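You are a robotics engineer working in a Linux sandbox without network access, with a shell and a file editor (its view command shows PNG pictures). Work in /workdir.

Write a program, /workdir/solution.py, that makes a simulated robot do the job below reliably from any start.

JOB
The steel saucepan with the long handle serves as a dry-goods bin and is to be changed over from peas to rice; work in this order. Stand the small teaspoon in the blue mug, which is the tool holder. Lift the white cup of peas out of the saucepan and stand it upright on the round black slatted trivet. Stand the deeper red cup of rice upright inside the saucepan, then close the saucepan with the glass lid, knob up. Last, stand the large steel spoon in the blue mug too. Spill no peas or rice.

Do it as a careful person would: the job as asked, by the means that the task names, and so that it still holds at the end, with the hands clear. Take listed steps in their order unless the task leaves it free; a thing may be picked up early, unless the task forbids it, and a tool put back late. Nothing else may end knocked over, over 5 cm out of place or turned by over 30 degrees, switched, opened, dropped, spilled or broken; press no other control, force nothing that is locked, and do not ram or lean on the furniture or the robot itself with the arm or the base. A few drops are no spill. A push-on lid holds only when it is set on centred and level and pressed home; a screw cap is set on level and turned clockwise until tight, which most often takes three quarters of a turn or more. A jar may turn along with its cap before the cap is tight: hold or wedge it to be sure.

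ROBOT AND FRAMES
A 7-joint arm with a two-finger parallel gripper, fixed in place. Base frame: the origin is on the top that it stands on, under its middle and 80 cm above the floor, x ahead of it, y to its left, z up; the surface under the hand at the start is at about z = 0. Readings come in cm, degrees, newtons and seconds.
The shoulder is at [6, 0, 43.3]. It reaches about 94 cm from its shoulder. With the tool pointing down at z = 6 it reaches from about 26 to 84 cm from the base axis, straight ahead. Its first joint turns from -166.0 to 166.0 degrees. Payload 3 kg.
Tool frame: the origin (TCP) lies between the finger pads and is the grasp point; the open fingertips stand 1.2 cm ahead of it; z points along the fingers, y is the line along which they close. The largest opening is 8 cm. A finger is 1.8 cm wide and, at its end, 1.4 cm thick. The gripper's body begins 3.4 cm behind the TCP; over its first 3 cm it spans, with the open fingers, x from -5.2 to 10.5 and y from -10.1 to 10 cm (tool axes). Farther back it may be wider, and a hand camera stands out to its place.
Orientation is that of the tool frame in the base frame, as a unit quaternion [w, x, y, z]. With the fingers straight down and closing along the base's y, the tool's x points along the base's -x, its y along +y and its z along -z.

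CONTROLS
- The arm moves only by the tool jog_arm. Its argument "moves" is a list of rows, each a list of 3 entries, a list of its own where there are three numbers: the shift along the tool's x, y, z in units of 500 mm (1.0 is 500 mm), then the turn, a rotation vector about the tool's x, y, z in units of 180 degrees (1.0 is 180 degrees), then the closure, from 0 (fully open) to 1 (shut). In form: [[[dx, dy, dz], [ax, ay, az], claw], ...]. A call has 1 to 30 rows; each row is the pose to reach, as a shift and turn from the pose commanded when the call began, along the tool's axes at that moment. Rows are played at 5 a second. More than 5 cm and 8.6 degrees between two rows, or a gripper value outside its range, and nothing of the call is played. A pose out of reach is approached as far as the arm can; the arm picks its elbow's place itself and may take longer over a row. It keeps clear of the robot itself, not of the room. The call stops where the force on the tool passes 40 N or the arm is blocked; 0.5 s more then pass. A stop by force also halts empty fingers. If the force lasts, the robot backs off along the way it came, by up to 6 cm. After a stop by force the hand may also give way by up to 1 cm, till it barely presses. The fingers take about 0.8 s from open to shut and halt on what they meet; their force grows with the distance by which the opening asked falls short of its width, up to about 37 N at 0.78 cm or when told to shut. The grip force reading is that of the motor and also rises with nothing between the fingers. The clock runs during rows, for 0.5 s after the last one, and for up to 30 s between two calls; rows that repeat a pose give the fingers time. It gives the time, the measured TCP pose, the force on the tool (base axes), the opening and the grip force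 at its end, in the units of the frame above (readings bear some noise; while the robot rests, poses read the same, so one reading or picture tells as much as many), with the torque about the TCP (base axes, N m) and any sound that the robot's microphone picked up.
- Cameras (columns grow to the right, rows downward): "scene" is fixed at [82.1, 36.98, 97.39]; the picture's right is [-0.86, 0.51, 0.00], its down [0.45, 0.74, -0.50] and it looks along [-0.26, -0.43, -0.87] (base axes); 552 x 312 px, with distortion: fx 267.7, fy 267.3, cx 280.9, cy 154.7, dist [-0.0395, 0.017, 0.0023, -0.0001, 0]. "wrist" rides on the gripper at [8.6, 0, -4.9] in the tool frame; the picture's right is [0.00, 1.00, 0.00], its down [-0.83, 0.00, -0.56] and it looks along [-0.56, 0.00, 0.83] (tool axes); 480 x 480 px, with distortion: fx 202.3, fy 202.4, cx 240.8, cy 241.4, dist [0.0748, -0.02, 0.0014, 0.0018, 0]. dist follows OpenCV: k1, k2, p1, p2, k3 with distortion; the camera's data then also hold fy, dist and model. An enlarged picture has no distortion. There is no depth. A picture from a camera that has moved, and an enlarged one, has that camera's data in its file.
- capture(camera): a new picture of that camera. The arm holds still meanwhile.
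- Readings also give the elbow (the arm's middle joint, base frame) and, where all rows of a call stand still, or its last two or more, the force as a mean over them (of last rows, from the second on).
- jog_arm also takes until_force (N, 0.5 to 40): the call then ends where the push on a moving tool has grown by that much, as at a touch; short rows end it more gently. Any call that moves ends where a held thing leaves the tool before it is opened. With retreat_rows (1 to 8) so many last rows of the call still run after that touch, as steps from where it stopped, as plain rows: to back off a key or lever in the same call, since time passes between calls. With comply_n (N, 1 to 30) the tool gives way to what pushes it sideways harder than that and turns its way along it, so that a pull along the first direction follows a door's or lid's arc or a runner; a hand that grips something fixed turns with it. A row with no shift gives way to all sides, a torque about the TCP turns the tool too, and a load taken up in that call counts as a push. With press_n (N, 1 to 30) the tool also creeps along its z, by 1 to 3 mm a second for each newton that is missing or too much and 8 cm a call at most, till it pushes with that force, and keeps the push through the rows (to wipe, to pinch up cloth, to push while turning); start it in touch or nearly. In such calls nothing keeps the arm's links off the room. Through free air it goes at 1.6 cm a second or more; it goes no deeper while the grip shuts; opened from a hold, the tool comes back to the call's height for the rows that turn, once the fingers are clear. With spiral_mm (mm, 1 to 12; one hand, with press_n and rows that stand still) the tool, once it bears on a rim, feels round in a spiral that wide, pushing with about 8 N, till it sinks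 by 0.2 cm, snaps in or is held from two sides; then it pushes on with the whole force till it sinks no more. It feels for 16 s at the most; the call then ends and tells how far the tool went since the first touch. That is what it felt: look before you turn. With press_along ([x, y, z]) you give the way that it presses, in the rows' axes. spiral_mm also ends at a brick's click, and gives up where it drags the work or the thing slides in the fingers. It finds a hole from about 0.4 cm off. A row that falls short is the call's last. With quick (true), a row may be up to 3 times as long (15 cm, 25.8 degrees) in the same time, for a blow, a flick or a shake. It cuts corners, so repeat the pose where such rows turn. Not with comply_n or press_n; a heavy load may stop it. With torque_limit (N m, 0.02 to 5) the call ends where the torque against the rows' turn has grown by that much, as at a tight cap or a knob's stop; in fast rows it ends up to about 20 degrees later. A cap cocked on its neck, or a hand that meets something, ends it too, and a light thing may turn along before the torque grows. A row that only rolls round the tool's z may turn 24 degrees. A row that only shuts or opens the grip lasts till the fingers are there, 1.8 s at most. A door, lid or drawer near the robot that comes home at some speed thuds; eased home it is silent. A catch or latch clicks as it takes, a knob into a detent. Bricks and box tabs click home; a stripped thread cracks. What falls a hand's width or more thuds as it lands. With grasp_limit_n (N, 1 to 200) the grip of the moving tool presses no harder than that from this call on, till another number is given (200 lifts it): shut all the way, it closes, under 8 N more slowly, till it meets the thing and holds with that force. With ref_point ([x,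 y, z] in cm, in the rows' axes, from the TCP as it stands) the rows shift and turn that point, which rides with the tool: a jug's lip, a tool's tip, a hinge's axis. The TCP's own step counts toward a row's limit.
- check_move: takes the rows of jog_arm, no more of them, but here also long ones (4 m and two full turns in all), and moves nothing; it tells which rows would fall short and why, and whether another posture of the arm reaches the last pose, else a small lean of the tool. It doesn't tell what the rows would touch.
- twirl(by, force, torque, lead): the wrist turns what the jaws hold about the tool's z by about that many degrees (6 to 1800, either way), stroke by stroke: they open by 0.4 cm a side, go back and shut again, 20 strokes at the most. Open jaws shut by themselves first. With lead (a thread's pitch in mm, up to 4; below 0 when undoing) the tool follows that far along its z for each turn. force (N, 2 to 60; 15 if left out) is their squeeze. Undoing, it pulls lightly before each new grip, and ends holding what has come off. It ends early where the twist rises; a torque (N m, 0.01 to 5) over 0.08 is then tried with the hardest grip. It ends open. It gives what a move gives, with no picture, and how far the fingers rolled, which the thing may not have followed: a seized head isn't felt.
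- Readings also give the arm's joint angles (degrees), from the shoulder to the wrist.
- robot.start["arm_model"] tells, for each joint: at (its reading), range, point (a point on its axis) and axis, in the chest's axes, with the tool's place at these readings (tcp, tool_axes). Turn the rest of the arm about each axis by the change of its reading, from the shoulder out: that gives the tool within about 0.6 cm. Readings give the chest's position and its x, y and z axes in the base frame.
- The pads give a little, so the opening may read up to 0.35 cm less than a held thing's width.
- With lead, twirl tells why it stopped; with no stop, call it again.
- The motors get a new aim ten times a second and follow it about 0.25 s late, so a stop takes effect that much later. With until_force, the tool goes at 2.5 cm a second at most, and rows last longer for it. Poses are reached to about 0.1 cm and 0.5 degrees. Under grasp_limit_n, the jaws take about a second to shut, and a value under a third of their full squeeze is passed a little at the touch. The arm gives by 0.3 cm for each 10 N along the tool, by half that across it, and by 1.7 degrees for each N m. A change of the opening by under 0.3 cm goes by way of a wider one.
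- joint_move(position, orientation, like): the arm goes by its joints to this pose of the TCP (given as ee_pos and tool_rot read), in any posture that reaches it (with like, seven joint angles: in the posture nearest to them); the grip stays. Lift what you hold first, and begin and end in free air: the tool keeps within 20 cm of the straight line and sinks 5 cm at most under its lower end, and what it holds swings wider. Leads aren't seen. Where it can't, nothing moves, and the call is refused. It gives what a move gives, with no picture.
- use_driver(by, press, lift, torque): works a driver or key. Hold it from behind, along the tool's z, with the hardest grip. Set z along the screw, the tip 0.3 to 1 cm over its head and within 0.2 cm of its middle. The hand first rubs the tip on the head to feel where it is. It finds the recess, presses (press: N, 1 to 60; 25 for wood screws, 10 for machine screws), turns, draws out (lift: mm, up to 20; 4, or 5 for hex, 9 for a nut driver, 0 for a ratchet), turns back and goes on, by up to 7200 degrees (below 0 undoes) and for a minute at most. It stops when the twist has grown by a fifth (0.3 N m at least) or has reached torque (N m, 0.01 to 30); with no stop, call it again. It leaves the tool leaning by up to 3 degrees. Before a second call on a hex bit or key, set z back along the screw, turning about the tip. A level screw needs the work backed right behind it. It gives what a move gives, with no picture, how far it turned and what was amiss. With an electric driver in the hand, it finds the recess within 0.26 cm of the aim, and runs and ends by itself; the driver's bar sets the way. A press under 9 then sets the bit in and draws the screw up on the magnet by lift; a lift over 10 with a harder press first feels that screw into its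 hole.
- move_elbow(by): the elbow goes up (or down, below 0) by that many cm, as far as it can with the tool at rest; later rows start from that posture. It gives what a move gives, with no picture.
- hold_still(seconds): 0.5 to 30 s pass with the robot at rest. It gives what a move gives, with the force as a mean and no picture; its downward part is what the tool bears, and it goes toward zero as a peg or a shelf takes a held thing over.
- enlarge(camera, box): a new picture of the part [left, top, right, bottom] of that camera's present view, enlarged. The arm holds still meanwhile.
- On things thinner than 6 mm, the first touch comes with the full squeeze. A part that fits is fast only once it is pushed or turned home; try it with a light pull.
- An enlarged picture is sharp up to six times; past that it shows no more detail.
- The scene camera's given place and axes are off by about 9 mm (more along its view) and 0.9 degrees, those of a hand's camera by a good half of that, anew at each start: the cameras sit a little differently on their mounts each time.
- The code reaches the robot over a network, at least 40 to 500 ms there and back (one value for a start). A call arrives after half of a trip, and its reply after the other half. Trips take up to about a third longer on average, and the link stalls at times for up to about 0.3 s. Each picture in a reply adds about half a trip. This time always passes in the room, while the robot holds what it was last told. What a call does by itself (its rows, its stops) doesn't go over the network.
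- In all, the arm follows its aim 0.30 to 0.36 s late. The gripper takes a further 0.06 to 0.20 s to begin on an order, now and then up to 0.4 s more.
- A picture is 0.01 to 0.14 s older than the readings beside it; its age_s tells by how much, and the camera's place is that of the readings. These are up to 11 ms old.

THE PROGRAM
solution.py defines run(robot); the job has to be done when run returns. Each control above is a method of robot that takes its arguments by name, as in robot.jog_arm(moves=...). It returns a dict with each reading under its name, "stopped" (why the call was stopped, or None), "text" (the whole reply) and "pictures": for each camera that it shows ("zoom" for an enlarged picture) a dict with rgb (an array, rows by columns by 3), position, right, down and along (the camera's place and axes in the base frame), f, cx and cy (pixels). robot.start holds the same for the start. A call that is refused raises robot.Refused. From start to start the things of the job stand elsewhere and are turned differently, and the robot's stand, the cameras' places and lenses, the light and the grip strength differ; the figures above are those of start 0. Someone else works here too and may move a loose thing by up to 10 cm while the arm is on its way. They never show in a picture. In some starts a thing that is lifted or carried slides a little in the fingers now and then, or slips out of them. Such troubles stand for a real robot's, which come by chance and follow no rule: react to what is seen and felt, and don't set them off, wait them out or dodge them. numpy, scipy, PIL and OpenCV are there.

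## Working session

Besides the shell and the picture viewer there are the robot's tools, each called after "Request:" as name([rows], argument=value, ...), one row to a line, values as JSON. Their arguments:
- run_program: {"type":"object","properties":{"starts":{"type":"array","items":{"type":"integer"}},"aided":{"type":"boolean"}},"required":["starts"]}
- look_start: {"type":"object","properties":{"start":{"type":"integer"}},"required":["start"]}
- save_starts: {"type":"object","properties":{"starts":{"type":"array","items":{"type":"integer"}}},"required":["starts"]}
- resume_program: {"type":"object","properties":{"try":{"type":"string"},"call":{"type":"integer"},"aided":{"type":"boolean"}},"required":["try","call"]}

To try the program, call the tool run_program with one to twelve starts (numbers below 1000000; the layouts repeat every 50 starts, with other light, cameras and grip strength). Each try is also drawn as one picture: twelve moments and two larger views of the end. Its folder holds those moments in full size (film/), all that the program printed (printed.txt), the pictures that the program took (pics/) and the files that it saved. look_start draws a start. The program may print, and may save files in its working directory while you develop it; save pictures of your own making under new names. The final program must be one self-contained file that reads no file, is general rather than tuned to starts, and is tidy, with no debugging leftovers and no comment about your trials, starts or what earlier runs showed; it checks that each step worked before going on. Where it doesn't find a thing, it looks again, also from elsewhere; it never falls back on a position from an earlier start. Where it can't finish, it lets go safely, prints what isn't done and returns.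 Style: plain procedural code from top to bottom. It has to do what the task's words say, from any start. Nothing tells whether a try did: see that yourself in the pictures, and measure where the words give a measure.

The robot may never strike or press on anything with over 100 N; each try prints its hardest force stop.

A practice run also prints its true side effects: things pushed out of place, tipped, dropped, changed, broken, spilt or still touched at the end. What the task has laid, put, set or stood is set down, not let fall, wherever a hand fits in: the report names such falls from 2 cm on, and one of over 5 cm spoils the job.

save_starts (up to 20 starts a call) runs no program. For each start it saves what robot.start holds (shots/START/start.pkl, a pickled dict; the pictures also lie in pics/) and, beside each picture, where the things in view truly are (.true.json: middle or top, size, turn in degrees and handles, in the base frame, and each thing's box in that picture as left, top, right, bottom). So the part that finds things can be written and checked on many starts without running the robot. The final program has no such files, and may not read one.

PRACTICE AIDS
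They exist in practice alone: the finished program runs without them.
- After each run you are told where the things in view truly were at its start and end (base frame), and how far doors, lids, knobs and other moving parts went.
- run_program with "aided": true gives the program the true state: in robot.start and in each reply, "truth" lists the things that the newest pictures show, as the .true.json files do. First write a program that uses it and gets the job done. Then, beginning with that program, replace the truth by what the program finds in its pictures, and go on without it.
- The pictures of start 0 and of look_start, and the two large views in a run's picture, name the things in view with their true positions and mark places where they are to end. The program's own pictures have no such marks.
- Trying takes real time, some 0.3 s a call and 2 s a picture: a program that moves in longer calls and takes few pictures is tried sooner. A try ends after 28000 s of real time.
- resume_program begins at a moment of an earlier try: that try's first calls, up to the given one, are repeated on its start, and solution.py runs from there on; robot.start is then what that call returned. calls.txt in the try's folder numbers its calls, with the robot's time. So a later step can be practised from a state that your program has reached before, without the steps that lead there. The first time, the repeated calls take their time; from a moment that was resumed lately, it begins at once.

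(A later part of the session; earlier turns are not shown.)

```bash
cd /workdir && cat dev/parts/1_geometry.py dev/parts/2_vision.py
```

```text
"""Change a saucepan over from peas to rice.

Lengths are in cm, angles in degrees, forces in N. A tool pose is [x, y, z, yaw, lean, roll]: the tool points down
with its camera opposite to the bearing of the yaw; the lean swings its fingers towards that bearing, the roll to
the left of it. The spot of a thing is [x, y, z of its foot, yaw].
"""
from collections import namedtuple
from itertools import product
from types import SimpleNamespace

import cv2
import numpy as np
from scipy.optimize import least_squares
from scipy.spatial.transform import Rotation


class Trouble(Exception):
    """A step of the job could not be done."""


# ---------------------------------------------------------------- geometry

DOWN = np.diag([-1.0, 1.0, -1.0])
UP = np.array([0.0, 0.0, 1.0])


def unit(angle):
    """The level unit vector(s) of that bearing."""
    angle = np.radians(angle)
    return np.stack([np.cos(angle), np.sin(angle), np.zeros_like(angle)], -1)


def bearing(vector):
    return np.degrees(np.arctan2(vector[..., 1], vector[..., 0]))


def span(vector):
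    """The level length of the vector(s)."""
    return np.hypot(vector[..., 0], vector[..., 1])


def wrap(angle):
    return (angle + 180.0) % 360.0 - 180.0


def turning(axis, angle):
    return Rotation.from_rotvec(np.multiply(axis, angle), degrees=True).as_matrix()


def pose(place, yaw, lean=0.0, roll=0.0):
    return np.array([*place[:3], yaw, lean, roll], float)


def shifted(tool, shift):
    return tool + np.r_[shift, 0.0, 0.0, 0.0]


def axes(tool):
    """The tool's x, y and z axes as the columns of a matrix."""
    return turning(UP, tool[3]) @ turning([tool[5], -tool[4], 0.0], 1.0) @ DOWN


def pose_with_axes(place, frame, yaw_near):
    toward, tilt = bearing(frame[:, 2]), np.degrees(np.arccos(np.clip(-frame[2, 2], -1, 1)))
    yaw = bearing(turning(unit(toward + 90), tilt) @ frame @ DOWN[0])
    return pose(place, yaw_near + wrap(yaw - yaw_near), *tilt * unit(toward - yaw)[:2])


def placed(points, spots):
    """Points of a thing in the base frame, for one spot or for each of several."""
    spots = np.asarray(spots, float)[..., None, :]
    ahead, left = unit(spots[..., 3]), unit(spots[..., 3] + 90)
    return spots[..., :3] + points[:, :1] * ahead + points[:, 1:2] * left + points[:, 2:] * UP


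def ring(radius, height, count=72):
    return radius * unit(np.linspace(0, 360, count + 1)) + height * UP


def subdivided(points, parts):
    steps = np.linspace(0, len(points) - 1, parts * (len(points) - 1) + 1)
    return np.stack([np.interp(steps, np.arange(len(points)), column) for column in np.transpose(points)], -1)


# ---------------------------------------------------------------- the things of the job

SPOON_SIDE = np.array([(-9.5, 0, 0.2), (-9.4, 0.4, 0.2), (-9, 0.62, 0.2), (-7.5, 0.63, 0.15), (-6, 0.62, 0.3),
                       (-4, 0.56, 0.6), (-2, 0.47, 0.95), (0, 0.38, 1.35), (2, 0.34, 1.6), (3.3, 0.45, 1.45),
                       (4, 1.35, 1.4), (5, 1.87, 1.4), (6.2, 2.02, 1.4), (7.5, 1.8, 1.38), (8.6, 1.25, 1.35),
                       (9.3, 0.6, 1.35), (9.47, 0, 1.35)])
SPOON_EDGE = subdivided(np.vstack([SPOON_SIDE, SPOON_SIDE[-2::-1] * [1, -1, 1]]), 3)
SPOON_SCALE = {"large spoon": 1.0, "teaspoon": 0.74}
OUTLINES = {
    "pea cup": [ring(4.85, 7.4)],
    "rice cup": [ring(4.55, 8.5)],
    "mug": [ring(3.95, 9.5)],
    "saucepan": [ring(8.95, 9.2)],
    "lid": [ring(9.05, 1.0), ring(7.85, 1.0)],
    "trivet": [ring(8.95, 1.6), ring(8.2, 1.7)],
    "large spoon": [SPOON_EDGE],
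    "teaspoon": [SPOON_EDGE * SPOON_SCALE["teaspoon"]],
}
MUG_HANDLE = np.array([(5.6, 0, 7.9), (6.6, 0, 7.3), (7.2, 0, 6.2), (7.2, 0, 5), (6.6, 0, 3.8)])
COLOUR_CHANNEL = {"rice cup": 0, "pea cup": 1, "mug": 2}

# The room that each thing takes, as upright cylinders: x, y, top, radius.
SPOON_BULK = np.array([(-8.8, 0, 0.3, 0.7), (-7, 0, 0.3, 0.7), (-5, 0, 0.5, 0.7), (-3, 0, 0.9, 0.7), (-1, 0, 1.3, 0.7),
                       (1, 0, 1.6, 0.7), (3, 0, 1.8, 0.7), (5.5, 0, 1.5, 2), (7.5, 0, 1.5, 2)])
BULK = {
    "pea cup": np.array([(0, 0, 7.5, 4.8)]),
    "rice cup": np.array([(0, 0, 8.5, 4.5)]),
    "mug": np.array([(0, 0, 9.5, 4), (5.8, 0, 8.6, 2.4)]),
    "saucepan": np.array([(0, 0, 9.3, 9)]),
    "lid": np.array([(0, 0, 1.4, 9), (0, 0, 2.1, 7), (0, 0, 2.7, 5.5), (0, 0, 3.1, 4), (0, 0, 5.8, 2)]),
    "trivet": np.array([(0, 0, 1.8, 9)]),
    "large spoon": SPOON_BULK,
    "teaspoon": SPOON_BULK * SPOON_SCALE["teaspoon"],
}
PAN_FLOOR, TRIVET_TOP, LID_SEAT, MUG_FLOOR = 0.5, 1.8, 9.1, 0.7
CUP_WALLS = {"pea cup": (4.5, 6.9, 8.0), "rice cup": (4.2, 7.5, 6.5)}    # radius, height and slope where it is pinched
KNOB_HEIGHT = 5.0
GRIP_WIDTHS = {"pea cup": (0.06, 1.2), "rice cup": (0.06, 1.2), "lid": (1.5, 4.6),
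               "large spoon": (0.45, 4.3), "teaspoon": (0.45, 1.3)}


# ---------------------------------------------------------------- vision

CELL = 0.25


def mounted(view, mount):
    """Set the view's camera to its given place and axes, corrected by the mount's shift and turn."""
    given = np.stack([view.given["right"], view.given["down"], view.given["along"]], 1)
    view.place = view.given["position"] + given @ mount[:3]
    view.axes = given @ turning(mount[3:], 1.0)
    return view


def read_view(picture, mount):
    """A picture with its edges (strength, at twice the angle of the normal) and its red, green and blue parts."""
    rgb = cv2.GaussianBlur(picture["rgb"].astype(np.float32), (0, 0), 0.7)
    tone = 2 * np.sqrt(rgb + 4)
    slope = cv2.Sobel(tone, -1, 1, 0) + 1j * cv2.Sobel(tone, -1, 0, 1)
    size = np.sqrt(np.mean(abs(slope) ** 2, 2)) + 1e-6
    edges = np.mean(slope ** 2, 2) / (size * (size + 6))
    others = np.maximum(np.roll(rgb, 1, 2), np.roll(rgb, 2, 2))
    colours = rgb > np.float32([1.7, 1.2, 1.4]) * others + 4
    layers = np.dstack([edges.real, edges.imag, np.ones_like(size)]).astype(np.float32)
    layers[440:] = 0    # the gripper's own body
    return mounted(SimpleNamespace(given=picture, layers=layers, colours=colours.astype(np.float32)), mount)


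def pixels(view, points):
    """Where points show in the picture, as column + i * row."""
    seen = (points - view.place) @ view.axes
    x, y = (np.clip(seen[..., k] / np.maximum(seen[..., 2], 1e-3), -1.4, 1.4) for k in (0, 1))
    lens = view.given
    k1, k2, p1, p2, k3 = lens["dist"]
    r = x * x + y * y
    swell = 1 + r * (k1 + r * (k2 + r * k3))
    return (lens["cx"] + lens["f"] * (x * swell + 2 * p1 * x * y + p2 * (r + 2 * x * x))
            + 1j * (lens["cy"] + lens["fy"] * (y * swell + 2 * p2 * x * y + p1 * (r + 2 * y * y))))


def blank_out(view, image, points):
    """Clear the part of one of a view's images that a body with these corners covers."""
    at = pixels(view, points)
    cv2.fillConvexPoly(image, cv2.convexHull(np.int32([at.real, at.imag]).T.copy()), 0)
    return image


def sample(image, at):
    return cv2.remap(image, at.real.astype(np.float32), at.imag.astype(np.float32), cv2.INTER_LINEAR)


def agreement(views, curves):
    """How well curves (each: trials x points x 3) run along the pictures' edges, from -1 to 1 for each trial."""
    total = count = full = 0
    for view, curve in product(views, curves):
        at = pixels(view, curve)
        found = sample(view.layers, (at[:, 1:] + at[:, :-1]) / 2)
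        normal = -np.exp(2j * np.angle(np.diff(at)))
        total = total + np.sum(found[..., 0] * normal.real + found[..., 1] * normal.imag, 1)
        count = count + np.sum(found[..., 2], 1)
        full += at.shape[1]
    return total / np.maximum(count, 0.6 * full)


def climb(views, curves_of, start, steps, first=3):
    """The parameters near start whose curves agree best with the views, and that agreement."""
    best = np.array(start, float)
    for scale, count in ((1, first), (0.5, 2), (0.25, 2), (0.12, 2)):
        offsets = product(*[np.arange(-count, count + 1) * step * scale if step else [0] for step in steps])
        trials = best + np.array(list(offsets))
        scores = agreement(views, curves_of(trials))
        best = trials[scores.argmax()]
    return best, scores.max()


def refine(views, name, spot, first=3):
    steps = (0.2, 0.2, 0, 1.5 if name in SPOON_SCALE else 0)
    return climb(views, lambda spots: [placed(curve, spots) for curve in OUTLINES[name]], spot, steps, first)


def level_grid(centre, half, height):
    ticks = np.arange(-round(half / CELL), round(half / CELL) + 1) * CELL
    return np.stack(np.broadcast_arrays(centre[0] + ticks, centre[1] + ticks[:, None], height), -1)


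def edges_from_above(views, grid):
    """The edges of all views, laid onto a level grid."""
    total = count = 0
    for view in views:
        at = pixels(view, grid)
        found = sample(view.layers, at)
        normal = np.sqrt(found[..., 0] + 1j * found[..., 1])
        per_y, per_x = np.gradient(at)
        level = np.arctan2((normal.conj() * per_y).real, (normal.conj() * per_x).real)
        total = total + abs(normal) ** 2 * np.exp(2j * level)
        count = count + found[..., 2]
    field = total / np.maximum(count, 0.6 * len(views))
    return cv2.GaussianBlur(np.dstack([field.real, field.imag]).astype(np.float32), (0, 0), 0.7)


def colour_share(views, name, grid):
    """How much of the thing's colour the views show around each cell of the grid."""
    share = np.mean([sample(view.colours, pixels(view, grid))[..., COLOUR_CHANNEL[name]] for view in views], 0)
    return cv2.GaussianBlur(share, (0, 0), 4 / CELL)


def search(views, name, around, half, taken=()):
    """The best spot for a thing within half of a spot, and its agreement; taken lists (place, radius) to leave out."""
    curves = OUTLINES[name]
    rim = int(span(curves[0]).max() / CELL) + 2
    grid = level_grid(around, half + rim * CELL, around[2] + curves[0][:, 2].mean())
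    field = edges_from_above(views, grid)
    for place, radius in taken:
        field[span(grid - place[:3]) < radius] = 0
    grid = grid[rim:-rim, rim:-rim]
    scores, yaws = np.full(grid.shape[:2], -1, np.float32), np.zeros(grid.shape[:2])
    for yaw in range(0, 360, 4) if name in SPOON_SCALE else [around[3]]:
        stencil = np.zeros((2 * rim + 1, 2 * rim + 1, 2), np.float32)
        for curve in curves:
            curve = placed(curve, [0, 0, 0, yaw])
            column, row = np.rint((curve[1:, :2] + curve[:-1, :2]).T / 2 / CELL).astype(int) + rim
            np.add.at(stencil, (row, column), -unit(2 * bearing(np.diff(curve, axis=0)))[:, :2] / len(curve))
        match = cv2.matchTemplate(field, stencil, cv2.TM_CCORR) / len(curves)
        yaws[match > scores] = yaw
        scores = np.maximum(scores, match)
    if name in COLOUR_CHANNEL:
        scores *= np.minimum(1, colour_share(views, name, grid - 4 * UP) / 0.1)
    fits = []
    for _ in range(4):
        cell = np.unravel_index(scores.argmax(), scores.shape)
        if scores[cell] > 0.1 or not fits:
            fits.append(refine(views, name, [*grid[cell][:2], around[2], yaws[cell]]))
        scores[span(grid - grid[cell]) < 1.5] = -1
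    return max(fits, key=lambda fit: fit[1])


def calibrate(views, spots, mount, first):
    """The mount of the hand camera with which all views see the round things at the same spots."""
    sightings = []
    for view, (index, name) in product(views, enumerate(spots)):
        spot, score = refine([view], name, spots[name], first)
        if score > 0.45:
            height = spot[2] + OUTLINES[name][0][0, 2]
            sightings.append((view, index, height, pixels(view, np.r_[spot[:2], height])))

    def misses(guess):
        for view in views:
            mounted(view, guess[:6])
        centres = guess[6:].reshape(-1, 2)
        off = np.array([pixels(view, np.r_[centres[k], height]) - at for view, k, height, at in sightings])
        return np.r_[off.real, off.imag, 0.3 * guess[:6]]

    guess = np.r_[mount, np.ravel([spot[:2] for spot in spots.values()])]
    for tolerance in (2.0, 0.5):
        guess = least_squares(misses, guess, loss="cauchy", f_scale=tolerance).x
    misses(guess)
    for spot, centre in zip(spots.values(), guess[6:].reshape(-1, 2)):
        spot[:2] = centre
    return guess[:6]
```

```bash
cd /workdir && cat dev/parts/3_arm.py dev/parts/4_find.py
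```

```text
# ---------------------------------------------------------------- the arm and the room it needs

SHOULDER = np.array([6.0, 0.0, 43.3])
ARM_LENGTH, HAND_LENGTH, WRIST_OFFSET, SIDE_PIECE = 71.9, 20.7, 8.8, 8.5
FINGERTIP, HALF_PAD = 1.2, 0.9
FULL_GRIP = 200
FINGERS_TOGETHER = 0.2
GENTLY = dict(step=1.2, turn=4)    # the pace for a filled cup
BASE_PLATE = np.array([(-20, -13, 0), (14.8, 21.7, 10.2)])    # two corners of the robot's own mounting plate

# The hand as balls in the tool frame: x, y, z, radius.
HAND = np.array([(x, y, -3.4, 0) for x in np.linspace(-3.1, 3.1, 5) for y in np.linspace(-10.1, 10.1, 9)]
                + [(x, y, -9.3, 1.2) for x in (-3.1, 3.1) for y in np.linspace(-10.1, 10.1, 9)]
                + [(x, y, z, 0) for x in (-5.2, 7, 10.5) for y in (-4, 0, 4) for z in (-3.4, -9)]
                + [(0, 0, z, 5.5) for z in (-13, -18, -24)])


def outward(place):
    return bearing(place[:3] - SHOULDER)


def distance(place):
    return span(place[:3] - SHOULDER)


def wrist_yaw(yaw, place):
    """The same yaw, counted from the middle of the range that the wrist has at that place."""
    return outward(place) + 45 + wrap(yaw - outward(place) - 45)


def wrist_places(tool, swivels):
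    """The wrist, and the side piece of the forearm beside it, when swivelled about the hand from nearest to the shoulder."""
    along = axes(tool)[:, 2]
    top = tool[:3] - HAND_LENGTH * along
    left = np.cross(SHOULDER - top, along)
    left = turning(np.outer(swivels, along), 1.0) @ left / np.linalg.norm(left)
    wrists = top + WRIST_OFFSET * np.cross(along, left)
    return wrists, wrists - SIDE_PIECE * left


def slack(tool):
    """How much farther the arm could stretch than a pose needs."""
    return ARM_LENGTH - np.linalg.norm(wrist_places(tool, [0])[0] - SHOULDER)


def in_reach(*poses, spare=0.4, wrist_turn=158):
    return all(slack(tool) > spare and abs(tool[3] - outward(tool) - 45) < wrist_turn for tool in poses)


def obstacles(job, without=()):
    """The cylinders of all things that stand or lie about."""
    rows = [np.c_[placed(BULK[name][:, :3], spot), BULK[name][:, 3]]
            for name, spot in job.spots.items() if name not in without and name != job.held]
    if job.in_mug and "mug" not in without:
        rows.append([[*job.spots["mug"][:2], 20 * SPOON_SCALE[job.in_mug[-1]], 5.5]])
    return np.vstack(rows)


def gap(balls, cylinders):
    beside = np.maximum(span(balls[:, None] - cylinders) - cylinders[:, 3], 0)
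    above = np.maximum(balls[:, None, 2] - cylinders[:, 2], 0)
    return np.min(np.hypot(beside, above) - balls[:, 3:])


def plate_gap(balls):
    return np.min(np.linalg.norm(balls[:, :3] - np.clip(balls[:, :3], *BASE_PLATE), axis=1) - balls[:, 3])


def free_room(balls, cylinders):
    """How near balls come to the cylinders, the counter or the robot's plate."""
    return min(gap(balls, cylinders), np.min(balls[:, 2] - balls[:, 3]), plate_gap(balls))


def carried(balls, tool):
    return np.c_[tool[:3] + balls[:, :3] @ axes(tool).T, balls[:, 3]]


def forearm(tool):
    """Wrist and forearm as balls, in every posture that the arm may choose for a pose."""
    wrists, sides = wrist_places(tool, np.arange(-100, 101, 20))
    stretch = np.linalg.norm(wrists - SHOULDER, axis=1)
    possible = stretch < max(ARM_LENGTH, stretch.min() + 0.3)
    ends = np.vstack([wrists[possible], sides[possible]])
    return np.c_[np.vstack([ends, ends + 0.15 * (SHOULDER - ends)]), np.full(2 * len(ends), 5.2)]


def clearance(job, poses, opening=0.0, touching=()):
    """How near hand, wrist and forearm come to anything at these poses. The fingers may meet what touching names."""
    everything, untouched = obstacles(job), obstacles(job, touching)
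    fingers = np.array([(0, side * (opening / 2 + out), z, 1) for side in (-1, 1) for out, z in ((0.6, 0.2), (1.4, -2.4))])
    least = np.inf
    for tool in poses:
        body = np.vstack([carried(HAND, tool), forearm(tool)])
        least = min(least, free_room(body, everything), gap(carried(fingers, tool), untouched))
    return least


def between(start, stops, step, turn):
    """Poses from start through the stops, no farther apart than step and turn."""
    path = []
    for stop in stops:
        change = stop - start
        count = max(np.linalg.norm(change[:3]) / step, (abs(change[3]) + np.hypot(*change[4:])) / turn, 0.5)
        path += list(np.linspace(start, stop, int(np.ceil(count - 1e-6)) + 1)[1:])
        start = stop
    return path


def as_rows(job, path):
    """Poses as rows of a call; the rotation vectors run on past half a turn without a jump."""
    frame, rows, last = axes(job.tool), [], np.zeros(3)
    for tool in path:
        turn = Rotation.from_matrix(frame.T @ axes(tool)).as_rotvec() / np.pi
        last = min(turn, turn * (1 - 2 / max(np.linalg.norm(turn), 1e-6)), key=lambda way: np.linalg.norm(way - last))
        rows.append([((tool[:3] - job.tool[:3]) @ frame / 50).tolist(), last.tolist(), 1 - job.opening / 8])
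    return rows


def note(job, reply, yaw_near):
    w, x, y, z = reply["tool_rot"]
    job.reply = reply
    job.tool = pose_with_axes(reply["ee_pos"], Rotation.from_quat([x, y, z, w]).as_matrix(), yaw_near)


def jog(job, *stops, step=3.8, turn=7.5, rest=1, **options):
    """Move through the poses; False if a force or the arm's reach ended the move."""
    path = list(stops) or [job.tool]
    while path:
        path = between(job.tool, path, step, turn)
        part, path = path[:20], path[20:]
        note(job, job.robot.jog_arm(moves=as_rows(job, part + part[-1:] * (0 if path else rest)), **options), part[-1][3])
        if job.held and (not holds(job) or "left the tool" in str(job.reply["stopped"])):
            lost, job.held = job.held, None
            raise Trouble(f"the {lost} slipped out of the fingers")
        if job.reply["stopped"] or "out of reach" in job.reply["text"]:
            return False
    return True


def go(job, *stops, **options):
    if not jog(job, *stops, **options):
        raise Trouble(f"the arm was held up ({job.reply['stopped'] or 'out of reach'})")


def touch(job, stop, force, step=0.15):
    """Feel towards a pose; True if something was met on the way."""
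    return not jog(job, stop, step=step, until_force=force) and bool(job.reply["stopped"])


def grip(job, force=FULL_GRIP):
    job.opening = 0.0
    jog(job, rest=3, grasp_limit_n=force)


def holds(job):
    least, most = GRIP_WIDTHS[job.held]
    return least < job.reply["grip_width"] < most


def release(job, opening):
    job.held, job.load, job.opening = None, None, opening
    jog(job, rest=3, grasp_limit_n=FULL_GRIP)


def withdraw(job, shift):
    """Take the fingers out of a narrow place, then open them and rise."""
    jog(job, shifted(job.tool, shift), step=1)
    job.opening = 8.0
    jog(job, shifted(job.tool, 8 * UP))


def route(job, goal):
    """The lowest way up, across and down to a pose on which the hand and what it holds stay clear."""
    lowest = max(job.tool[2], goal[2])
    for height in np.arange(lowest, max(lowest, 40) + 1, 3):
        first, last = (shifted(tool, (height - tool[2]) * UP) for tool in (job.tool, goal))
        stops = [shifted(tool, min(0, slack(tool) - 1) * unit(outward(tool))) for tool in [first] + between(first, [last], 15, 30)]
        across = stops[:1] + between(stops[0], stops[1:], 3, 12)
        least = clearance(job, across, 8)
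        if job.held:
            least = min(least, free_room(np.vstack([carried(job.load, tool) for tool in across]), obstacles(job)))
        if least > 2:
            break
    return stops + [goal]


def arm_can(job, stops):
    """Ask the robot whether its joints allow the way through these poses."""
    reply = job.robot.check_move(moves=as_rows(job, between(job.tool, stops, 25, 40)[:30]))
    return "every row is in reach" in reply["text"]


def travel(job, goal):
    if np.linalg.norm(goal[:3] - job.tool[:3]) < 2 and np.abs(goal[3:] - job.tool[3:]).max() < 8:
        go(job, goal)
    else:
        go(job, *route(job, goal), **(GENTLY if job.held in CUP_WALLS else {}))
        note(job, job.robot.move_elbow(by=30), goal[3])


def straighten_arm(job):
    """Near its base the arm may fold up or wind its shoulder round; unwind it high over the counter."""
    joints = job.reply["joint angles"]
    if not job.held and (max(abs(joints[2]), abs(joints[4])) > 50 or joints[3] > 168):
        jog(job, shifted(job.tool, max(0, 40 - job.tool[2]) * UP + max(0, 42 - distance(job.tool)) * unit(outward(job.tool))))
        home = pose(50 * unit(job.edge[3] - 90) + 42 * UP, job.edge[3] - 45)
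        x, y, z, w = Rotation.from_matrix(axes(home)).as_quat().tolist()
        like = [job.edge[3] - 90, 10, 0, 110, 0, 60, -45]
        note(job, job.robot.joint_move(position=home[:3].tolist(), orientation=[w, x, y, z], like=like), home[3])


def choose(job, plans):
    """Of (cost, poses), the poses of the cheapest that the arm can travel to and follow; None if there is none."""
    for _, poses in sorted(plans, key=lambda plan: plan[0])[:25]:
        if arm_can(job, route(job, poses[0]) + poses[1:]):
            return poses
    return None


def effort(job, tool):
    """A cost for a pose: leaning the hand, and turning it from where it is."""
    return np.hypot(*tool[4:]) / 20 + abs(tool[3] - job.tool[3]) / 300


# ---------------------------------------------------------------- finding things

SEEN = 0.42     # the agreement from which a thing counts as found

# Distance from the base, bearing, height, yaw and lean (camera up) of the poses that overlook the counter.
OVERLOOKS = [(58, 18, 42, -90, 12), (48, 15, 43, 0, 14), (50, -10, 43, 0, 14),
             (62, -8, 42, 90, 15), (52, 0, 42, 180, 25), (74, 8, 38, 180, 42)]


def snapshot(job):
    return read_view(job.robot.capture(camera="wrist")["pictures"]["wrist"], job.mount)


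def look(job):
    """A view of the hand camera, without the parts that the fingers or a held cup hide."""
    view = snapshot(job)
    finger = np.array([(x, job.reply["grip_width"] / 2 + y, z, 0) for x in (-1.1, 1.1)
                       for y, z in ((-0.1, 1.3), (1.6, 1.3), (-0.1, -3), (3, -3))])
    for balls in [finger, finger * [1, -1, 1, 1]] + ([job.load] if job.held in CUP_WALLS else []):
        blank_out(view, view.layers, carried(balls, job.tool)[:, :3])
    return view


def overlook(job, heading, stations):
    views = []
    for radius, side, height, yaw, lean in stations:
        jog(job, pose(radius * unit(heading + side) + height * UP, heading + side + yaw, -lean))
        views.append(look(job))
    return views


def coloured_spot(views, name, around):
    grid = level_grid(around, 55, 4.5)
    share = colour_share(views, name, grid)
    return np.r_[grid[np.unravel_index(share.argmax(), share.shape)][:2], 0, 0]


def taken_by_others(job, name):
    """The places where other things would mislead the search for this one."""
    alike = {"lid": ["trivet"], "trivet": ["lid"], "pea cup": ["rice cup", "mug"], "rice cup": ["mug"]}
    others = ["lid", "trivet", "saucepan", *SPOON_SCALE] if name in SPOON_SCALE else alike.get(name, [])
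    return [(placed(cylinder[None, :3], job.spots[other])[0], cylinder[3] + 0.3)
            for other in others if other not in (name, job.held) and other in job.spots for cylinder in BULK[other]]


def counter_edge(views, spots):
    """The counter's front edge, which runs past the trivet and the lid: a point on it and the bearing across it."""
    middle = (spots["trivet"][:3] + spots["lid"][:3]) / 2
    across = bearing(spots["lid"] - spots["trivet"]) + 90
    if unit(across) @ (middle - spots["saucepan"][:3]) < 0:
        across += 180
    line = np.linspace([0, -35, 0], [0, 35, 0], 60)
    (offset, across), score = climb(
        views, lambda trials: [placed(line, np.c_[middle + trials[:, :1] * unit(trials[:, 1]), trials[:, 1]])],
        [14, across], (0.35, 0.6), 34)
    return np.r_[middle + offset * unit(across), across], score


def handle_bearing(views, mug):
    """The way that the mug's handle points."""
    trials = np.array([[*mug[:3], yaw] for yaw in range(0, 360, 4)])
    body = placed(np.vstack([ring(4.4, 0), ring(4.4, 9.5)]), mug)
    blue = [sample(blank_out(view, view.colours.copy(), body), pixels(view, placed(MUG_HANDLE, trials))) for view in views]
    return trials[np.mean(blue, (0, 2))[:, COLOUR_CHANNEL["mug"]].argmax(), 3]


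def depth(job, places):
    """How far places lie in from the counter's front edge."""
    return (job.edge[:3] - places[..., :3]) @ unit(job.edge[3])


def read_survey(job, views, middle):
    """Find all things and the hand camera's true mount; returns the names of what stayed doubtful."""
    job.spots = spots = {name: coloured_spot(views, name, middle) for name in COLOUR_CHANNEL}
    spots["saucepan"] = spots["pea cup"].copy()
    spots["pea cup"][2] = PAN_FLOOR
    job.mount = calibrate(views, spots, job.mount, 18)
    first = search(views, "trivet", middle, 60)[0]
    second = search(views, "trivet", middle, 60, [(first, 10)])[0]
    slats = [np.linalg.norm(edges_from_above(views, level_grid(spot, 5, TRIVET_TOP)).mean((0, 1))) for spot in (first, second)]
    spots["trivet"], spots["lid"] = (first, second) if slats[0] > slats[1] else (second, first)
    job.mount = calibrate(views, spots, job.mount, 7)
    spots["mug"][3] = handle_bearing(views, spots["mug"])
    scores = {name: max(refine([view], name, spot)[1] for view in views) for name, spot in spots.items()}
    job.edge, scores["counter's edge"] = counter_edge(views, spots)
    for name in SPOON_SCALE:
        spots[name], scores[name] = search(views, name, middle, 42, taken_by_others(job, name))
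    return [name for name, score in scores.items() if score < 0.9 * SEEN]


def survey(job):
    scene = job.robot.start["pictures"]["scene"]
    watched = scene["position"] - scene["along"] * scene["position"][2] / scene["along"][2]
    go(job, shifted(job.tool, (43 - job.tool[2]) * UP))
    views = overlook(job, bearing(watched) - 10, OVERLOOKS[1:2])
    heading = bearing(coloured_spot(views + [read_view(scene, np.zeros(6))], "pea cup", watched)) + 10
    for swing in (0, 14, -14):
        doubtful = read_survey(job, overlook(job, heading + swing, OVERLOOKS), np.r_[65 * unit(heading), 0])
        if not doubtful:
            return
    raise Trouble("not found: " + ", ".join(doubtful))


def viewpoints(job, place, away):
    """Plans for poses that have a place in the middle of the picture, best from a side other than those in away."""
    plans = []
    for yaw, lean, far in product(range(-90, 181, 45), (-40, -20, 0, 20), (30, 40, 52)):
        tool = pose(place, outward(place) + yaw, lean)
        tool[:3] -= axes(tool) @ ([8.6, 0, -4.9] + far * np.array([-0.45, 0, 0.89]))
        if tool[2] > 20 and distance(tool) > 32 and depth(job, tool) < 42 and in_reach(tool, spare=2):
            near = sum(max(0, 25 - np.linalg.norm(tool[:3] - other[:3])) for other in away)
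            plans.append((far / 10 + abs(lean + 25) / 25 + near / 4 + abs(tool[3] - job.tool[3]) / 300, [tool]))
    return plans


def sight(job, views, name, half, feet):
    """Search the views for a thing with its foot at one of those heights, and note where it is."""
    around = job.spots[name]
    fits = [search(views, name, np.r_[around[:2], foot, around[3]], half, taken_by_others(job, name)) for foot in feet]
    spot, score = max(fits, key=lambda fit: fit[1])
    if score > SEEN:
        job.spots[name] = spot
    return score > SEEN


def locate(job, name):
    """Find a thing near where it was last seen; failing that, look from elsewhere and farther around."""
    if not sight(job, [look(job)], name, 12, job.spots[name][2:3]):
        look_around_for(job, name)


def look_around_for(job, name):
    feet = {"lid": (0, LID_SEAT), "pea cup": (0, TRIVET_TOP), "rice cup": (0, PAN_FLOOR)}.get(name, (0,))
    stood, views = [job.tool], []
    for half in (20, 30, 45, 45):
        straighten_arm(job)
        poses = choose(job, viewpoints(job, job.spots[name][:3], stood))
        if poses:
            travel(job, poses[0])
            stood.append(job.tool)
            views.append(look(job))
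            if sight(job, views[-1:], name, half, feet) or sight(job, views, name, half, feet):
                return
    raise Trouble(f"the {name} is not to be seen")


def check_unmoved(job, name):
    """A last look from close by, before the hand acts on where a thing was seen."""
    views, spot = [look(job)], job.spots[name]
    found, score = search(views, name, spot, 11, taken_by_others(job, name))
    if span(found - spot) > 1 and score > max(SEEN, refine(views, name, spot)[1]) + 0.1:
        job.spots[name] = found
        raise Trouble(f"the {name} has moved")


def line_up(job, name, planner, *details):
    """Go to the first pose of a plan, look at the thing from there and plan anew, until the thing stays where it was seen."""
    for _ in range(4):
        poses, before = planner(job, *details), job.spots[name]
        if poses is None:
            look_around_for(job, name)
            break
        travel(job, poses[0])
        locate(job, name)
        change = job.spots[name] - before
        nudged = [(0, [shifted(tool, change[:3]) for tool in poses])] if np.all(abs(change) < (0.25, 0.25, 0.1, 1.5)) else []
        poses = span(change) < 1.5 and (planner(job, *details) or choose(job, nudged))
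        if poses:
            travel(job, poses[0])
            return poses
    raise Trouble(f"the hand finds no way to the {name}")
```

```bash
cd /workdir && cat dev/parts/5_skills.py
```

```text
# ---------------------------------------------------------------- cups and lid: take and set down

HOVER = 10 * UP


def lower(job, goal):
    """Go down into a narrow place, and stop at anything that is in the way."""
    if not jog(job, goal, step=1.5, until_force=5) and job.tool[2] > goal[2] + 0.5:
        raise Trouble("something is in the hand's way")


def front_bias(job, tool):
    """A cost for a hand that reaches in behind the things, where the stove and the kitchen's other things stand."""
    return depth(job, carried(HAND, tool)).max() / 10


def plan_cup_pinch(job, name):
    radius, height, slope = CUP_WALLS[name]
    plans = []
    for side, flip in product(job.edge[3] + np.arange(-60, 61, 15), (-1, 1)):
        place = job.spots[name][:3] + radius * unit(side) + height * UP
        tool = pose(place, wrist_yaw(side + 90 * flip, place), 0, slope * flip)
        if in_reach(tool):
            room = clearance(job, [tool], 2.2, [name, "saucepan"] if name == "pea cup" else [name])
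            towards_lid = -unit(tool[3]) @ unit(bearing(job.spots["lid"] - job.spots["trivet"]))
            if room > 0.2:
                plans.append((front_bias(job, tool) - min(room, 2) - towards_lid, [shifted(tool, HOVER), tool]))
    return choose(job, plans)


def plan_knob_grasp(job):
    place = job.spots["lid"][:3] + KNOB_HEIGHT * UP
    plans = []
    for yaw, lean in product(outward(place) + np.arange(-90, 181, 30), (0, 12, 22, 30, 36, 42)):
        tool = pose(place, yaw, -lean)
        if in_reach(tool) and clearance(job, [tool], 7, ["lid"]) > 0.6:
            plans.append((effort(job, tool), [shifted(tool, HOVER), tool]))
    return choose(job, plans)


def take(job, name, poses, opening):
    """Close on a cup or on the lid at the last of the poses, and lift it a little."""
    job.opening = opening
    go(job, poses[0], rest=3, grasp_limit_n=FULL_GRIP)
    lower(job, poses[-1])
    check_unmoved(job, name)
    grip(job)
    top, radius = BULK[name][0, 2:]
    hull = placed(np.vstack([ring(radius, 0, 24), ring(radius, top, 24)]), job.spots[name])
    across = axes(job.tool)[:, 0]    # the fingers centre the thing only along the line on which they close
    job.held, job.grasp = name, (shifted(poses[-1], across * (across @ (job.tool - poses[-1])[:3])), job.spots[name])
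    job.load = np.c_[(hull - poses[-1][:3]) @ axes(poses[-1]), np.zeros(len(hull))]
    go(job, shifted(job.tool, 2 * UP), step=0.5)


def standing_place(job, support):
    """The place nearest to the middle of the support where the held thing is clear of the robot's plate."""
    for far, way in product(np.arange(0, 5.1, 0.25), range(0, 360, 15)):
        place = job.spots[support][:3] + far * unit(way)
        if plate_gap(np.array([[*place, BULK[job.held][0, 3]]])) > 0.6:
            return place
    raise Trouble(f"there is no room on the {support}")


def plan_set_down(job, support, height, above):
    """Poses that stand the held thing, as level as it was taken, at that height on the support."""
    grasp, spot = job.grasp
    foot, plans = standing_place(job, support) + height * UP, []
    for swing in range(-180, 180, 15):
        place = foot + turning(UP, swing) @ (grasp[:3] - spot[:3])
        tool = pose(place, wrist_yaw(grasp[3] + swing, place), *grasp[4:])
        room = clearance(job, [tool], job.reply["grip_width"] + 2, [support, "rice cup"]) if in_reach(tool) else 0
        if room > 0.2:
            cost = effort(job, tool) + front_bias(job, tool) / 3 - min(room, 2) + max(0, 30 - span(place)) / 5
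            plans.append((cost, [shifted(tool, above * UP), tool]))
    return choose(job, plans)


def set_down(job, support, height, above, opening):
    name = job.held
    _, goal = line_up(job, support, plan_set_down, support, height, above)
    lower(job, shifted(goal, 1.5 * UP))
    check_unmoved(job, support)
    if not touch(job, shifted(goal, -1.2 * UP), 4):
        raise Trouble(f"the {support} is not under the {name}")
    job.spots[name] = np.r_[standing_place(job, support)[:2], height, 0]
    release(job, opening)
    withdraw(job, 4 * UP)


def stands_on(job, name, support, height, within):
    return span(job.spots[name] - job.spots[support]) < within and job.spots[name][2] == height


def move_cup(job, name, support, height, above):
    if job.held != name:
        take(job, name, line_up(job, name, plan_cup_pinch, name), 2.2)
    set_down(job, support, height, above, 2.0)
    locate(job, name)
    if not stands_on(job, name, support, height, 5.5):
        raise Trouble(f"the {name} does not stand squarely on the {support}")


# ---------------------------------------------------------------- sliding things along the counter


def fingertip_pose(point, yaw, lean):
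    """The pose, camera up by the lean, in which the lowest edge of the fingertips is at a point."""
    tool = pose(point, yaw, -lean)
    return shifted(tool, -axes(tool) @ [-HALF_PAD * np.sign(lean), 0, FINGERTIP])


def drag(job, name, force, planner, *details):
    """Press the shut fingertips onto a thing and slide it."""
    hover, start, end = line_up(job, name, planner, *details)
    job.opening = FINGERS_TOGETHER
    go(job, hover, rest=3, grasp_limit_n=FULL_GRIP)
    lower(job, shifted(start, 1.5 * UP))
    check_unmoved(job, name)
    if touch(job, shifted(start, -1.0 * UP), 2):
        press = dict(press_n=force, press_along=(-UP @ axes(job.tool)).tolist())
        jog(job, rest=5, **press)
        jog(job, shifted(end, (job.tool[2] - end[2]) * UP), step=0.6, turn=2.5, rest=2, **press)
        job.spots[name] = job.spots[name] + np.r_[(end - start)[:2] / 2, 0, 0]
    withdraw(job, 3 * UP)
    locate(job, name)


def plan_lid_drag(job):
    lid = job.spots["lid"]
    plans = []
    for aside, lean, goal in product((0, -15, 15, -30, 30), (30, 36, 42), (81, 83, 84.5)):
        pull = outward(lid) + 180 + aside
        shift = (distance(lid) - goal) / np.cos(np.radians(aside)) * unit(pull)
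        start = fingertip_pose(lid[:3] + 8.45 * unit(pull) + 1.15 * UP, wrist_yaw(pull - aside / 2, lid), lean)
        slide = between(start, [shifted(start, shift)], 2, 8)
        rims = np.array([(*(lid[:3] + tool[:3] - start[:3]), 9) for tool in slide])
        if distance(lid) > goal and in_reach(start) and 7 < depth(job, rims[-1]) < 18.5:
            room = clearance(job, [start] + slide, 0, ["lid"])
            crowded = max(0, 0.5 - gap(rims, obstacles(job, ["lid"])))
            if room > 0.3:
                cost = abs(aside) / 15 + lean / 12 + goal / 3 + 3 * crowded
                plans.append((cost, [shifted(start, HOVER), start, slide[-1]]))
    return choose(job, plans)


# ---------------------------------------------------------------- spoons

BOWL_MIDDLE = 15.7    # from the end of the large spoon's handle
LIGHT_PINCH = {"teaspoon": 3.5, "large spoon": 5.0}    # the force up to which a spoon swings between the pads
PRESS_POINTS = np.array([(6.2, 0, 1.4), (-6.5, 0, 0.3), (-2, 0, 1.0)])    # on the large spoon: bowl, handle, neck

# A hold on a spoon: the sides of the hand that the bowl may be on (1: the camera's), how far from the handle's end it
# is pinched, the angle to which it is raised, and how high over the counter the fingertips close.
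Hold = namedtuple("Hold", "sides pinch angle height", defaults=(0, 0))
HOLDS_FOR_MUG = {"teaspoon": Hold((-1, 1), 3.2, 58), "large spoon": Hold((-1, 1), 4.2, 58)}


def pivot_of(pinch):
    """The pads bear on the widest part of a spoon that is between them: how far that is from the handle's end."""
    return np.where(pinch > 10, np.clip(BOWL_MIDDLE, pinch - HALF_PAD, pinch + HALF_PAD), pinch - HALF_PAD)


def section(name, pinch):
    """The width of a lying spoon, and the height of its edges, where the pads bear on it."""
    length, half, top = SPOON_SIDE.T * SPOON_SCALE[name]
    length = length - length[0]
    return 1.95 * np.interp(pivot_of(pinch), length, half), np.interp(pivot_of(pinch), length, top) - 0.1


def pinch_plans(job, name, spot, hold, margin=0.0):
    place = placed(np.array([[hold.pinch - 9.5 * SPOON_SCALE[name], 0, FINGERTIP]]), spot)[0]
    plans = []
    for rank, side in enumerate(hold.sides):
        tool = pose(place, wrist_yaw(spot[3] + 90 + 90 * side, place))
        swung = [pose(place, tool[3] + way * 8 * margin) for way in (-1, 1)]
        if in_reach(*swung, spare=0.4 + margin) and depth(job, place) > 1.5 + margin:
            room = clearance(job, [tool], section(name, hold.pinch)[0] + 1.2, [name])
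            if room > 0.5 + margin / 2:
                plans.append((rank - min(room, 3) / 2, [shifted(tool, HOVER), tool]))
    return plans


def plan_pinch(job, name, hold):
    return choose(job, pinch_plans(job, name, job.spots[name], hold))


def spoon_room(job, name, spot):
    """How near a spoon lying at that spot comes to other things or to the edges of the free strip of the counter."""
    balls = np.c_[placed(BULK[name][:, :3] * [1, 1, 0], spot), BULK[name][:, 3]]
    inward = depth(job, balls)
    return min(gap(balls, obstacles(job, [name])), inward.min() - 1, 25 - inward.max())


def slid(spot, point, slide):
    """A spot or a pose after a turn about a point and a shift; the slide is [x, y, z, turn]."""
    return np.r_[point + slide[:3] + turning(UP, slide[3]) @ (spot[:3] - point), spot[3] + slide[3], spot[4:]]


def plan_spoon_drag(job, name):
    """The shortest slide that brings a spoon to where its handle can be pinched."""
    spot, slides = job.spots[name], []
    for rank, point in enumerate(placed(PRESS_POINTS * SPOON_SCALE[name], spot)):
        starts = [fingertip_pose(point, outward(point) + yaw, lean)
                  for yaw, lean in product(range(-105, 196, 15), (0, -18, 20, 32, 42))]
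        starts = [tool for tool in starts if in_reach(tool) and clearance(job, [tool], 0, [name]) > 0.5]
        if starts and depth(job, point) > 0.8:
            for ahead, left, turn in product(range(-26, 15, 2), range(-14, 15, 2), range(-90, 91, 30)):
                slide = np.r_[turning(UP, outward(spot)) @ [ahead, left, 0], turn]
                slides.append((span(slide) + abs(turn) / 2.5 + 4 * rank, point, slide, starts))
    slides.sort(key=lambda slide: slide[0])
    least = min(0.6, spoon_room(job, name, spot) - 0.2)
    for margin, (_, point, slide, starts) in product((1.5, 0.5), slides):
        goal = slid(spot, point, slide)
        if (spoon_room(job, name, goal) > margin / 2 and pinch_plans(job, name, goal, HOLDS_FOR_MUG[name], margin)
                and all(spoon_room(job, name, slid(spot, point, part * slide)) > least for part in np.arange(0.1, 1, 0.1))):
            plans = []
            for start in starts:
                end = slid(start, point, slide)
                room = clearance(job, [start] + between(start, [end], 3, 15), 0, [name]) if in_reach(end) else 0
                if room > 0.5:
                    plans.append((effort(job, start) - min(room, 2), [shifted(start, HOVER), start, end]))
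            poses = choose(job, plans)
            if poses:
                return poses
    return None


def held_points(job, points, hinges):
    """Points of the held spoon in the tool frame. A hinge is its angle from level, the place of the pinch and its skew."""
    angle, pinch, skew = np.moveaxis(np.asarray(hinges, float)[..., None, :], -1, 0)
    along = points[:, 0] + 9.5 * SPOON_SCALE[job.held] - pivot_of(pinch)
    height = section(job.held, pinch)[1]
    above = points[:, 2] - height
    cos, sin = np.cos(np.radians(angle)), np.sin(np.radians(angle))
    return np.stack([job.side * (along * cos + above * sin + pivot_of(pinch) - pinch), points[:, 1] + along * np.radians(skew),
                     FINGERTIP - height + along * sin - above * cos], -1)


def hanging_depth(job, hinges):
    """How far the held spoon reaches ahead of the tool's origin."""
    return held_points(job, OUTLINES[job.held][0], hinges)[..., 2].max(-1)


def set_hinge(job, hinge):
    job.hinge = np.array(hinge, float)
    job.load = np.c_[held_points(job, BULK[job.held][:, :3] * [1, 1, 0.5], hinge), BULK[job.held][:, 3]]


def measure_hinge(job):
    """See how the handle sits in the fingers, and note it if that is clearly not as it was."""
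    hinges = np.array(list(product(np.arange(30, 100, 0.7), np.arange(1, 5.5, 0.15), np.arange(-1.5, 1.6, 0.5))))
    scores = agreement([snapshot(job)], [job.tool[:3] + held_points(job, OUTLINES[job.held][0], hinges) @ axes(job.tool).T])
    unchanged = np.all(abs(hinges - job.hinge)[:, :2] < (4, 0.5), 1)
    if scores.max() > max(0.15, scores[unchanged].max()) + 0.07:
        set_hinge(job, hinges[scores.argmax()])


def pinch_lightly(job, name, hold, low):
    """Press a spoon flat, then close on its edges so lightly that it can swing in the fingers."""
    width = section(name, hold.pinch)[0]
    touch(job, low, 3)
    go(job, shifted(job.tool, 0.6 * UP), step=0.2)
    job.opening = width + 1.2
    jog(job, rest=2)
    touch(job, shifted(low, -0.6 * UP), 2)
    down = job.tool[2] < low[2] + 0.4
    if hold.height:
        go(job, shifted(job.tool, hold.height * UP))
    for tried in range(12 if down else 0):
        job.opening = width
        jog(job, rest=3)
        force = job.reply["finger_force"]
        if 1.2 - tried / 30 < force < LIGHT_PINCH[name] + tried / 6:
            return
        job.opening, width = width + 1, width + (min(force - 2.6, 5) / 80 if force > 0.6 else -0.05)
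        jog(job, rest=2)
    release(job, width + 1.2)
    raise Trouble(f"the fingers get no hold on the {name}")


def take_spoon(job, name, hold):
    """Pinch the handle, raise it with the bowl left on the counter, and hold the spoon fast at that angle."""
    for _ in range(4):
        if plan_pinch(job, name, hold):
            break
        if plan_pinch(job, name, HOLDS_FOR_MUG[name]):
            take_spoon(job, name, HOLDS_FOR_MUG[name])
            lay_down(job, hold)
        else:
            drag(job, name, 4, plan_spoon_drag, name)
    hover, low = line_up(job, name, plan_pinch, name, hold)
    job.opening = FINGERS_TOGETHER
    go(job, hover, rest=3, grasp_limit_n=FULL_GRIP)
    lower(job, shifted(low, (section(name, hold.pinch)[1] + 1) * UP))
    check_unmoved(job, name)
    pinch_lightly(job, name, hold, low)
    job.held, job.side = name, 1 if abs(wrap(low[3] - job.spots[name][3])) > 90 else -1
    set_hinge(job, [hold.angle, hold.pinch, 0])
    go(job, shifted(job.tool, (hanging_depth(job, job.hinge) - FINGERTIP) * UP), step=0.8, rest=3)
    job.opening = FINGERS_TOGETHER    # from so narrow an opening the gripper takes no notice of an order to shut
    jog(job, rest=3)
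    go(job, shifted(job.tool, 2 * UP))


def plan_lay_down(job, hold):
    """Poses that lay the held spoon on a free spot, clear of the lid's way, where it can be taken with that hold."""
    name, lean = job.held, job.hinge[0] - np.clip(job.hinge[0], -50, 50)
    plans = []
    for far, inward, turn in product(range(46, 76, 3), (7, 11, 15, 19), range(0, 360, 30)):
        place = SHOULDER * [1, 1, 0] + far * unit(job.edge[3] - 90)
        spot = np.r_[place + (depth(job, place) - inward) * unit(job.edge[3]), job.edge[3] + turn]
        room = min(spoon_room(job, name, spot), 72 - distance(placed(SPOON_SIDE * SPOON_SCALE[name], spot)).max())
        if room < 1 or not pinch_plans(job, name, spot, hold, 1.5):
            continue
        for cost, (_, low) in pinch_plans(job, name, spot, Hold((job.side,), job.hinge[1]), 0.5):
            start = pose(low, low[3], -job.side * lean)
            start[2] -= np.min(held_points(job, OUTLINES[name][0], job.hinge) @ axes(start)[2]) + low[2]
            plans.append((cost - min(room, 4) + effort(job, start), [shifted(start, 3 * UP), start, low]))
    return choose(job, plans)


def lay_down(job, hold):
    name, poses = job.held, plan_lay_down(job, hold)
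    if poses is None:
        raise Trouble(f"there is no room to lay the {name} down")
    above, start, low = poses
    travel(job, above)
    touch(job, start, 4, 0.5)
    grip(job, 1)
    yaw = low[3] + 90 + 90 * job.side
    job.held, job.spots[name] = None, np.r_[low[:2] + (9.5 * SPOON_SCALE[name] - job.hinge[1]) * unit(yaw)[:2], 0, yaw]
    jog(job, shifted(low, 0.4 * UP), step=0.8, turn=3, until_force=10)
    release(job, job.reply["grip_width"] + 1.2)
    withdraw(job, 3 * UP)
    locate(job, name)


def plan_into_mug(job):
    """Poses to see the mug from and to lower the held spoon into it, with its handle leaning back a little."""
    mug = job.spots["mug"]
    tip = held_points(job, SPOON_SIDE[-1:] * SPOON_SCALE[job.held], job.hinge)[0]
    slant = np.degrees(np.arctan2(job.side * tip[0], tip[2] - FINGERTIP))
    plans = []
    for swing, tilt in product(range(-90, 91, 15), (4, 8, 12, 16, 20)):
        heading = outward(mug) + swing
        tool = pose(mug, wrist_yaw(heading + 90 - 90 * job.side, mug), job.side * (slant + tilt))
        ahead = 1.0 if job.in_mug else tilt / 7 - 2
        aside = 0.7 * np.sin(2.1 * job.attempt) * len(job.in_mug)
        tool[:3] += ahead * unit(heading) + aside * unit(heading + 90) + MUG_FLOOR * UP - axes(tool) @ tip
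        if in_reach(tool, shifted(tool, -1.5 * UP)) and clearance(job, [tool], 3, ["mug"]) > 0.5:
            above = shifted(tool, (11 + 5 * len(job.in_mug)) * UP)
            plans.append((abs(swing) / 30 + abs(tilt - 7) / 4, [shifted(above, -8 * (job.side > 0) * unit(heading)), above, tool]))
    return choose(job, plans)


def stand_spoon(job, name):
    if job.held and (job.attempt % 3 == 2 or not plan_into_mug(job)):
        lay_down(job, HOLDS_FOR_MUG[name])
    if not job.held:
        take_spoon(job, name, HOLDS_FOR_MUG[name])
    line_up(job, "mug", plan_into_mug)
    measure_hinge(job)
    poses = plan_into_mug(job)
    if poses is None:
        raise Trouble("the hand finds no way to the mug")
    go(job, poses[1])
    if not touch(job, shifted(poses[2], -1.5 * UP), 2, 0.4) or job.tool[2] > poses[2][2] + 1.5:
        go(job, shifted(job.tool, (poses[1][2] - job.tool[2]) * UP), step=1.5)
        raise Trouble(f"the {name} does not go down onto the mug's floor")
    check_unmoved(job, "mug")
    release(job, 3.0)
    withdraw(job, -4 * axes(job.tool)[:, 2])
    job.spots[name], score = search([look(job)], name, job.spots["mug"], 16, taken_by_others(job, name))
    if score > SEEN + 0.13:
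        raise Trouble(f"the {name} has fallen beside the mug")
    job.in_mug.append(name)
    del job.spots[name]
```

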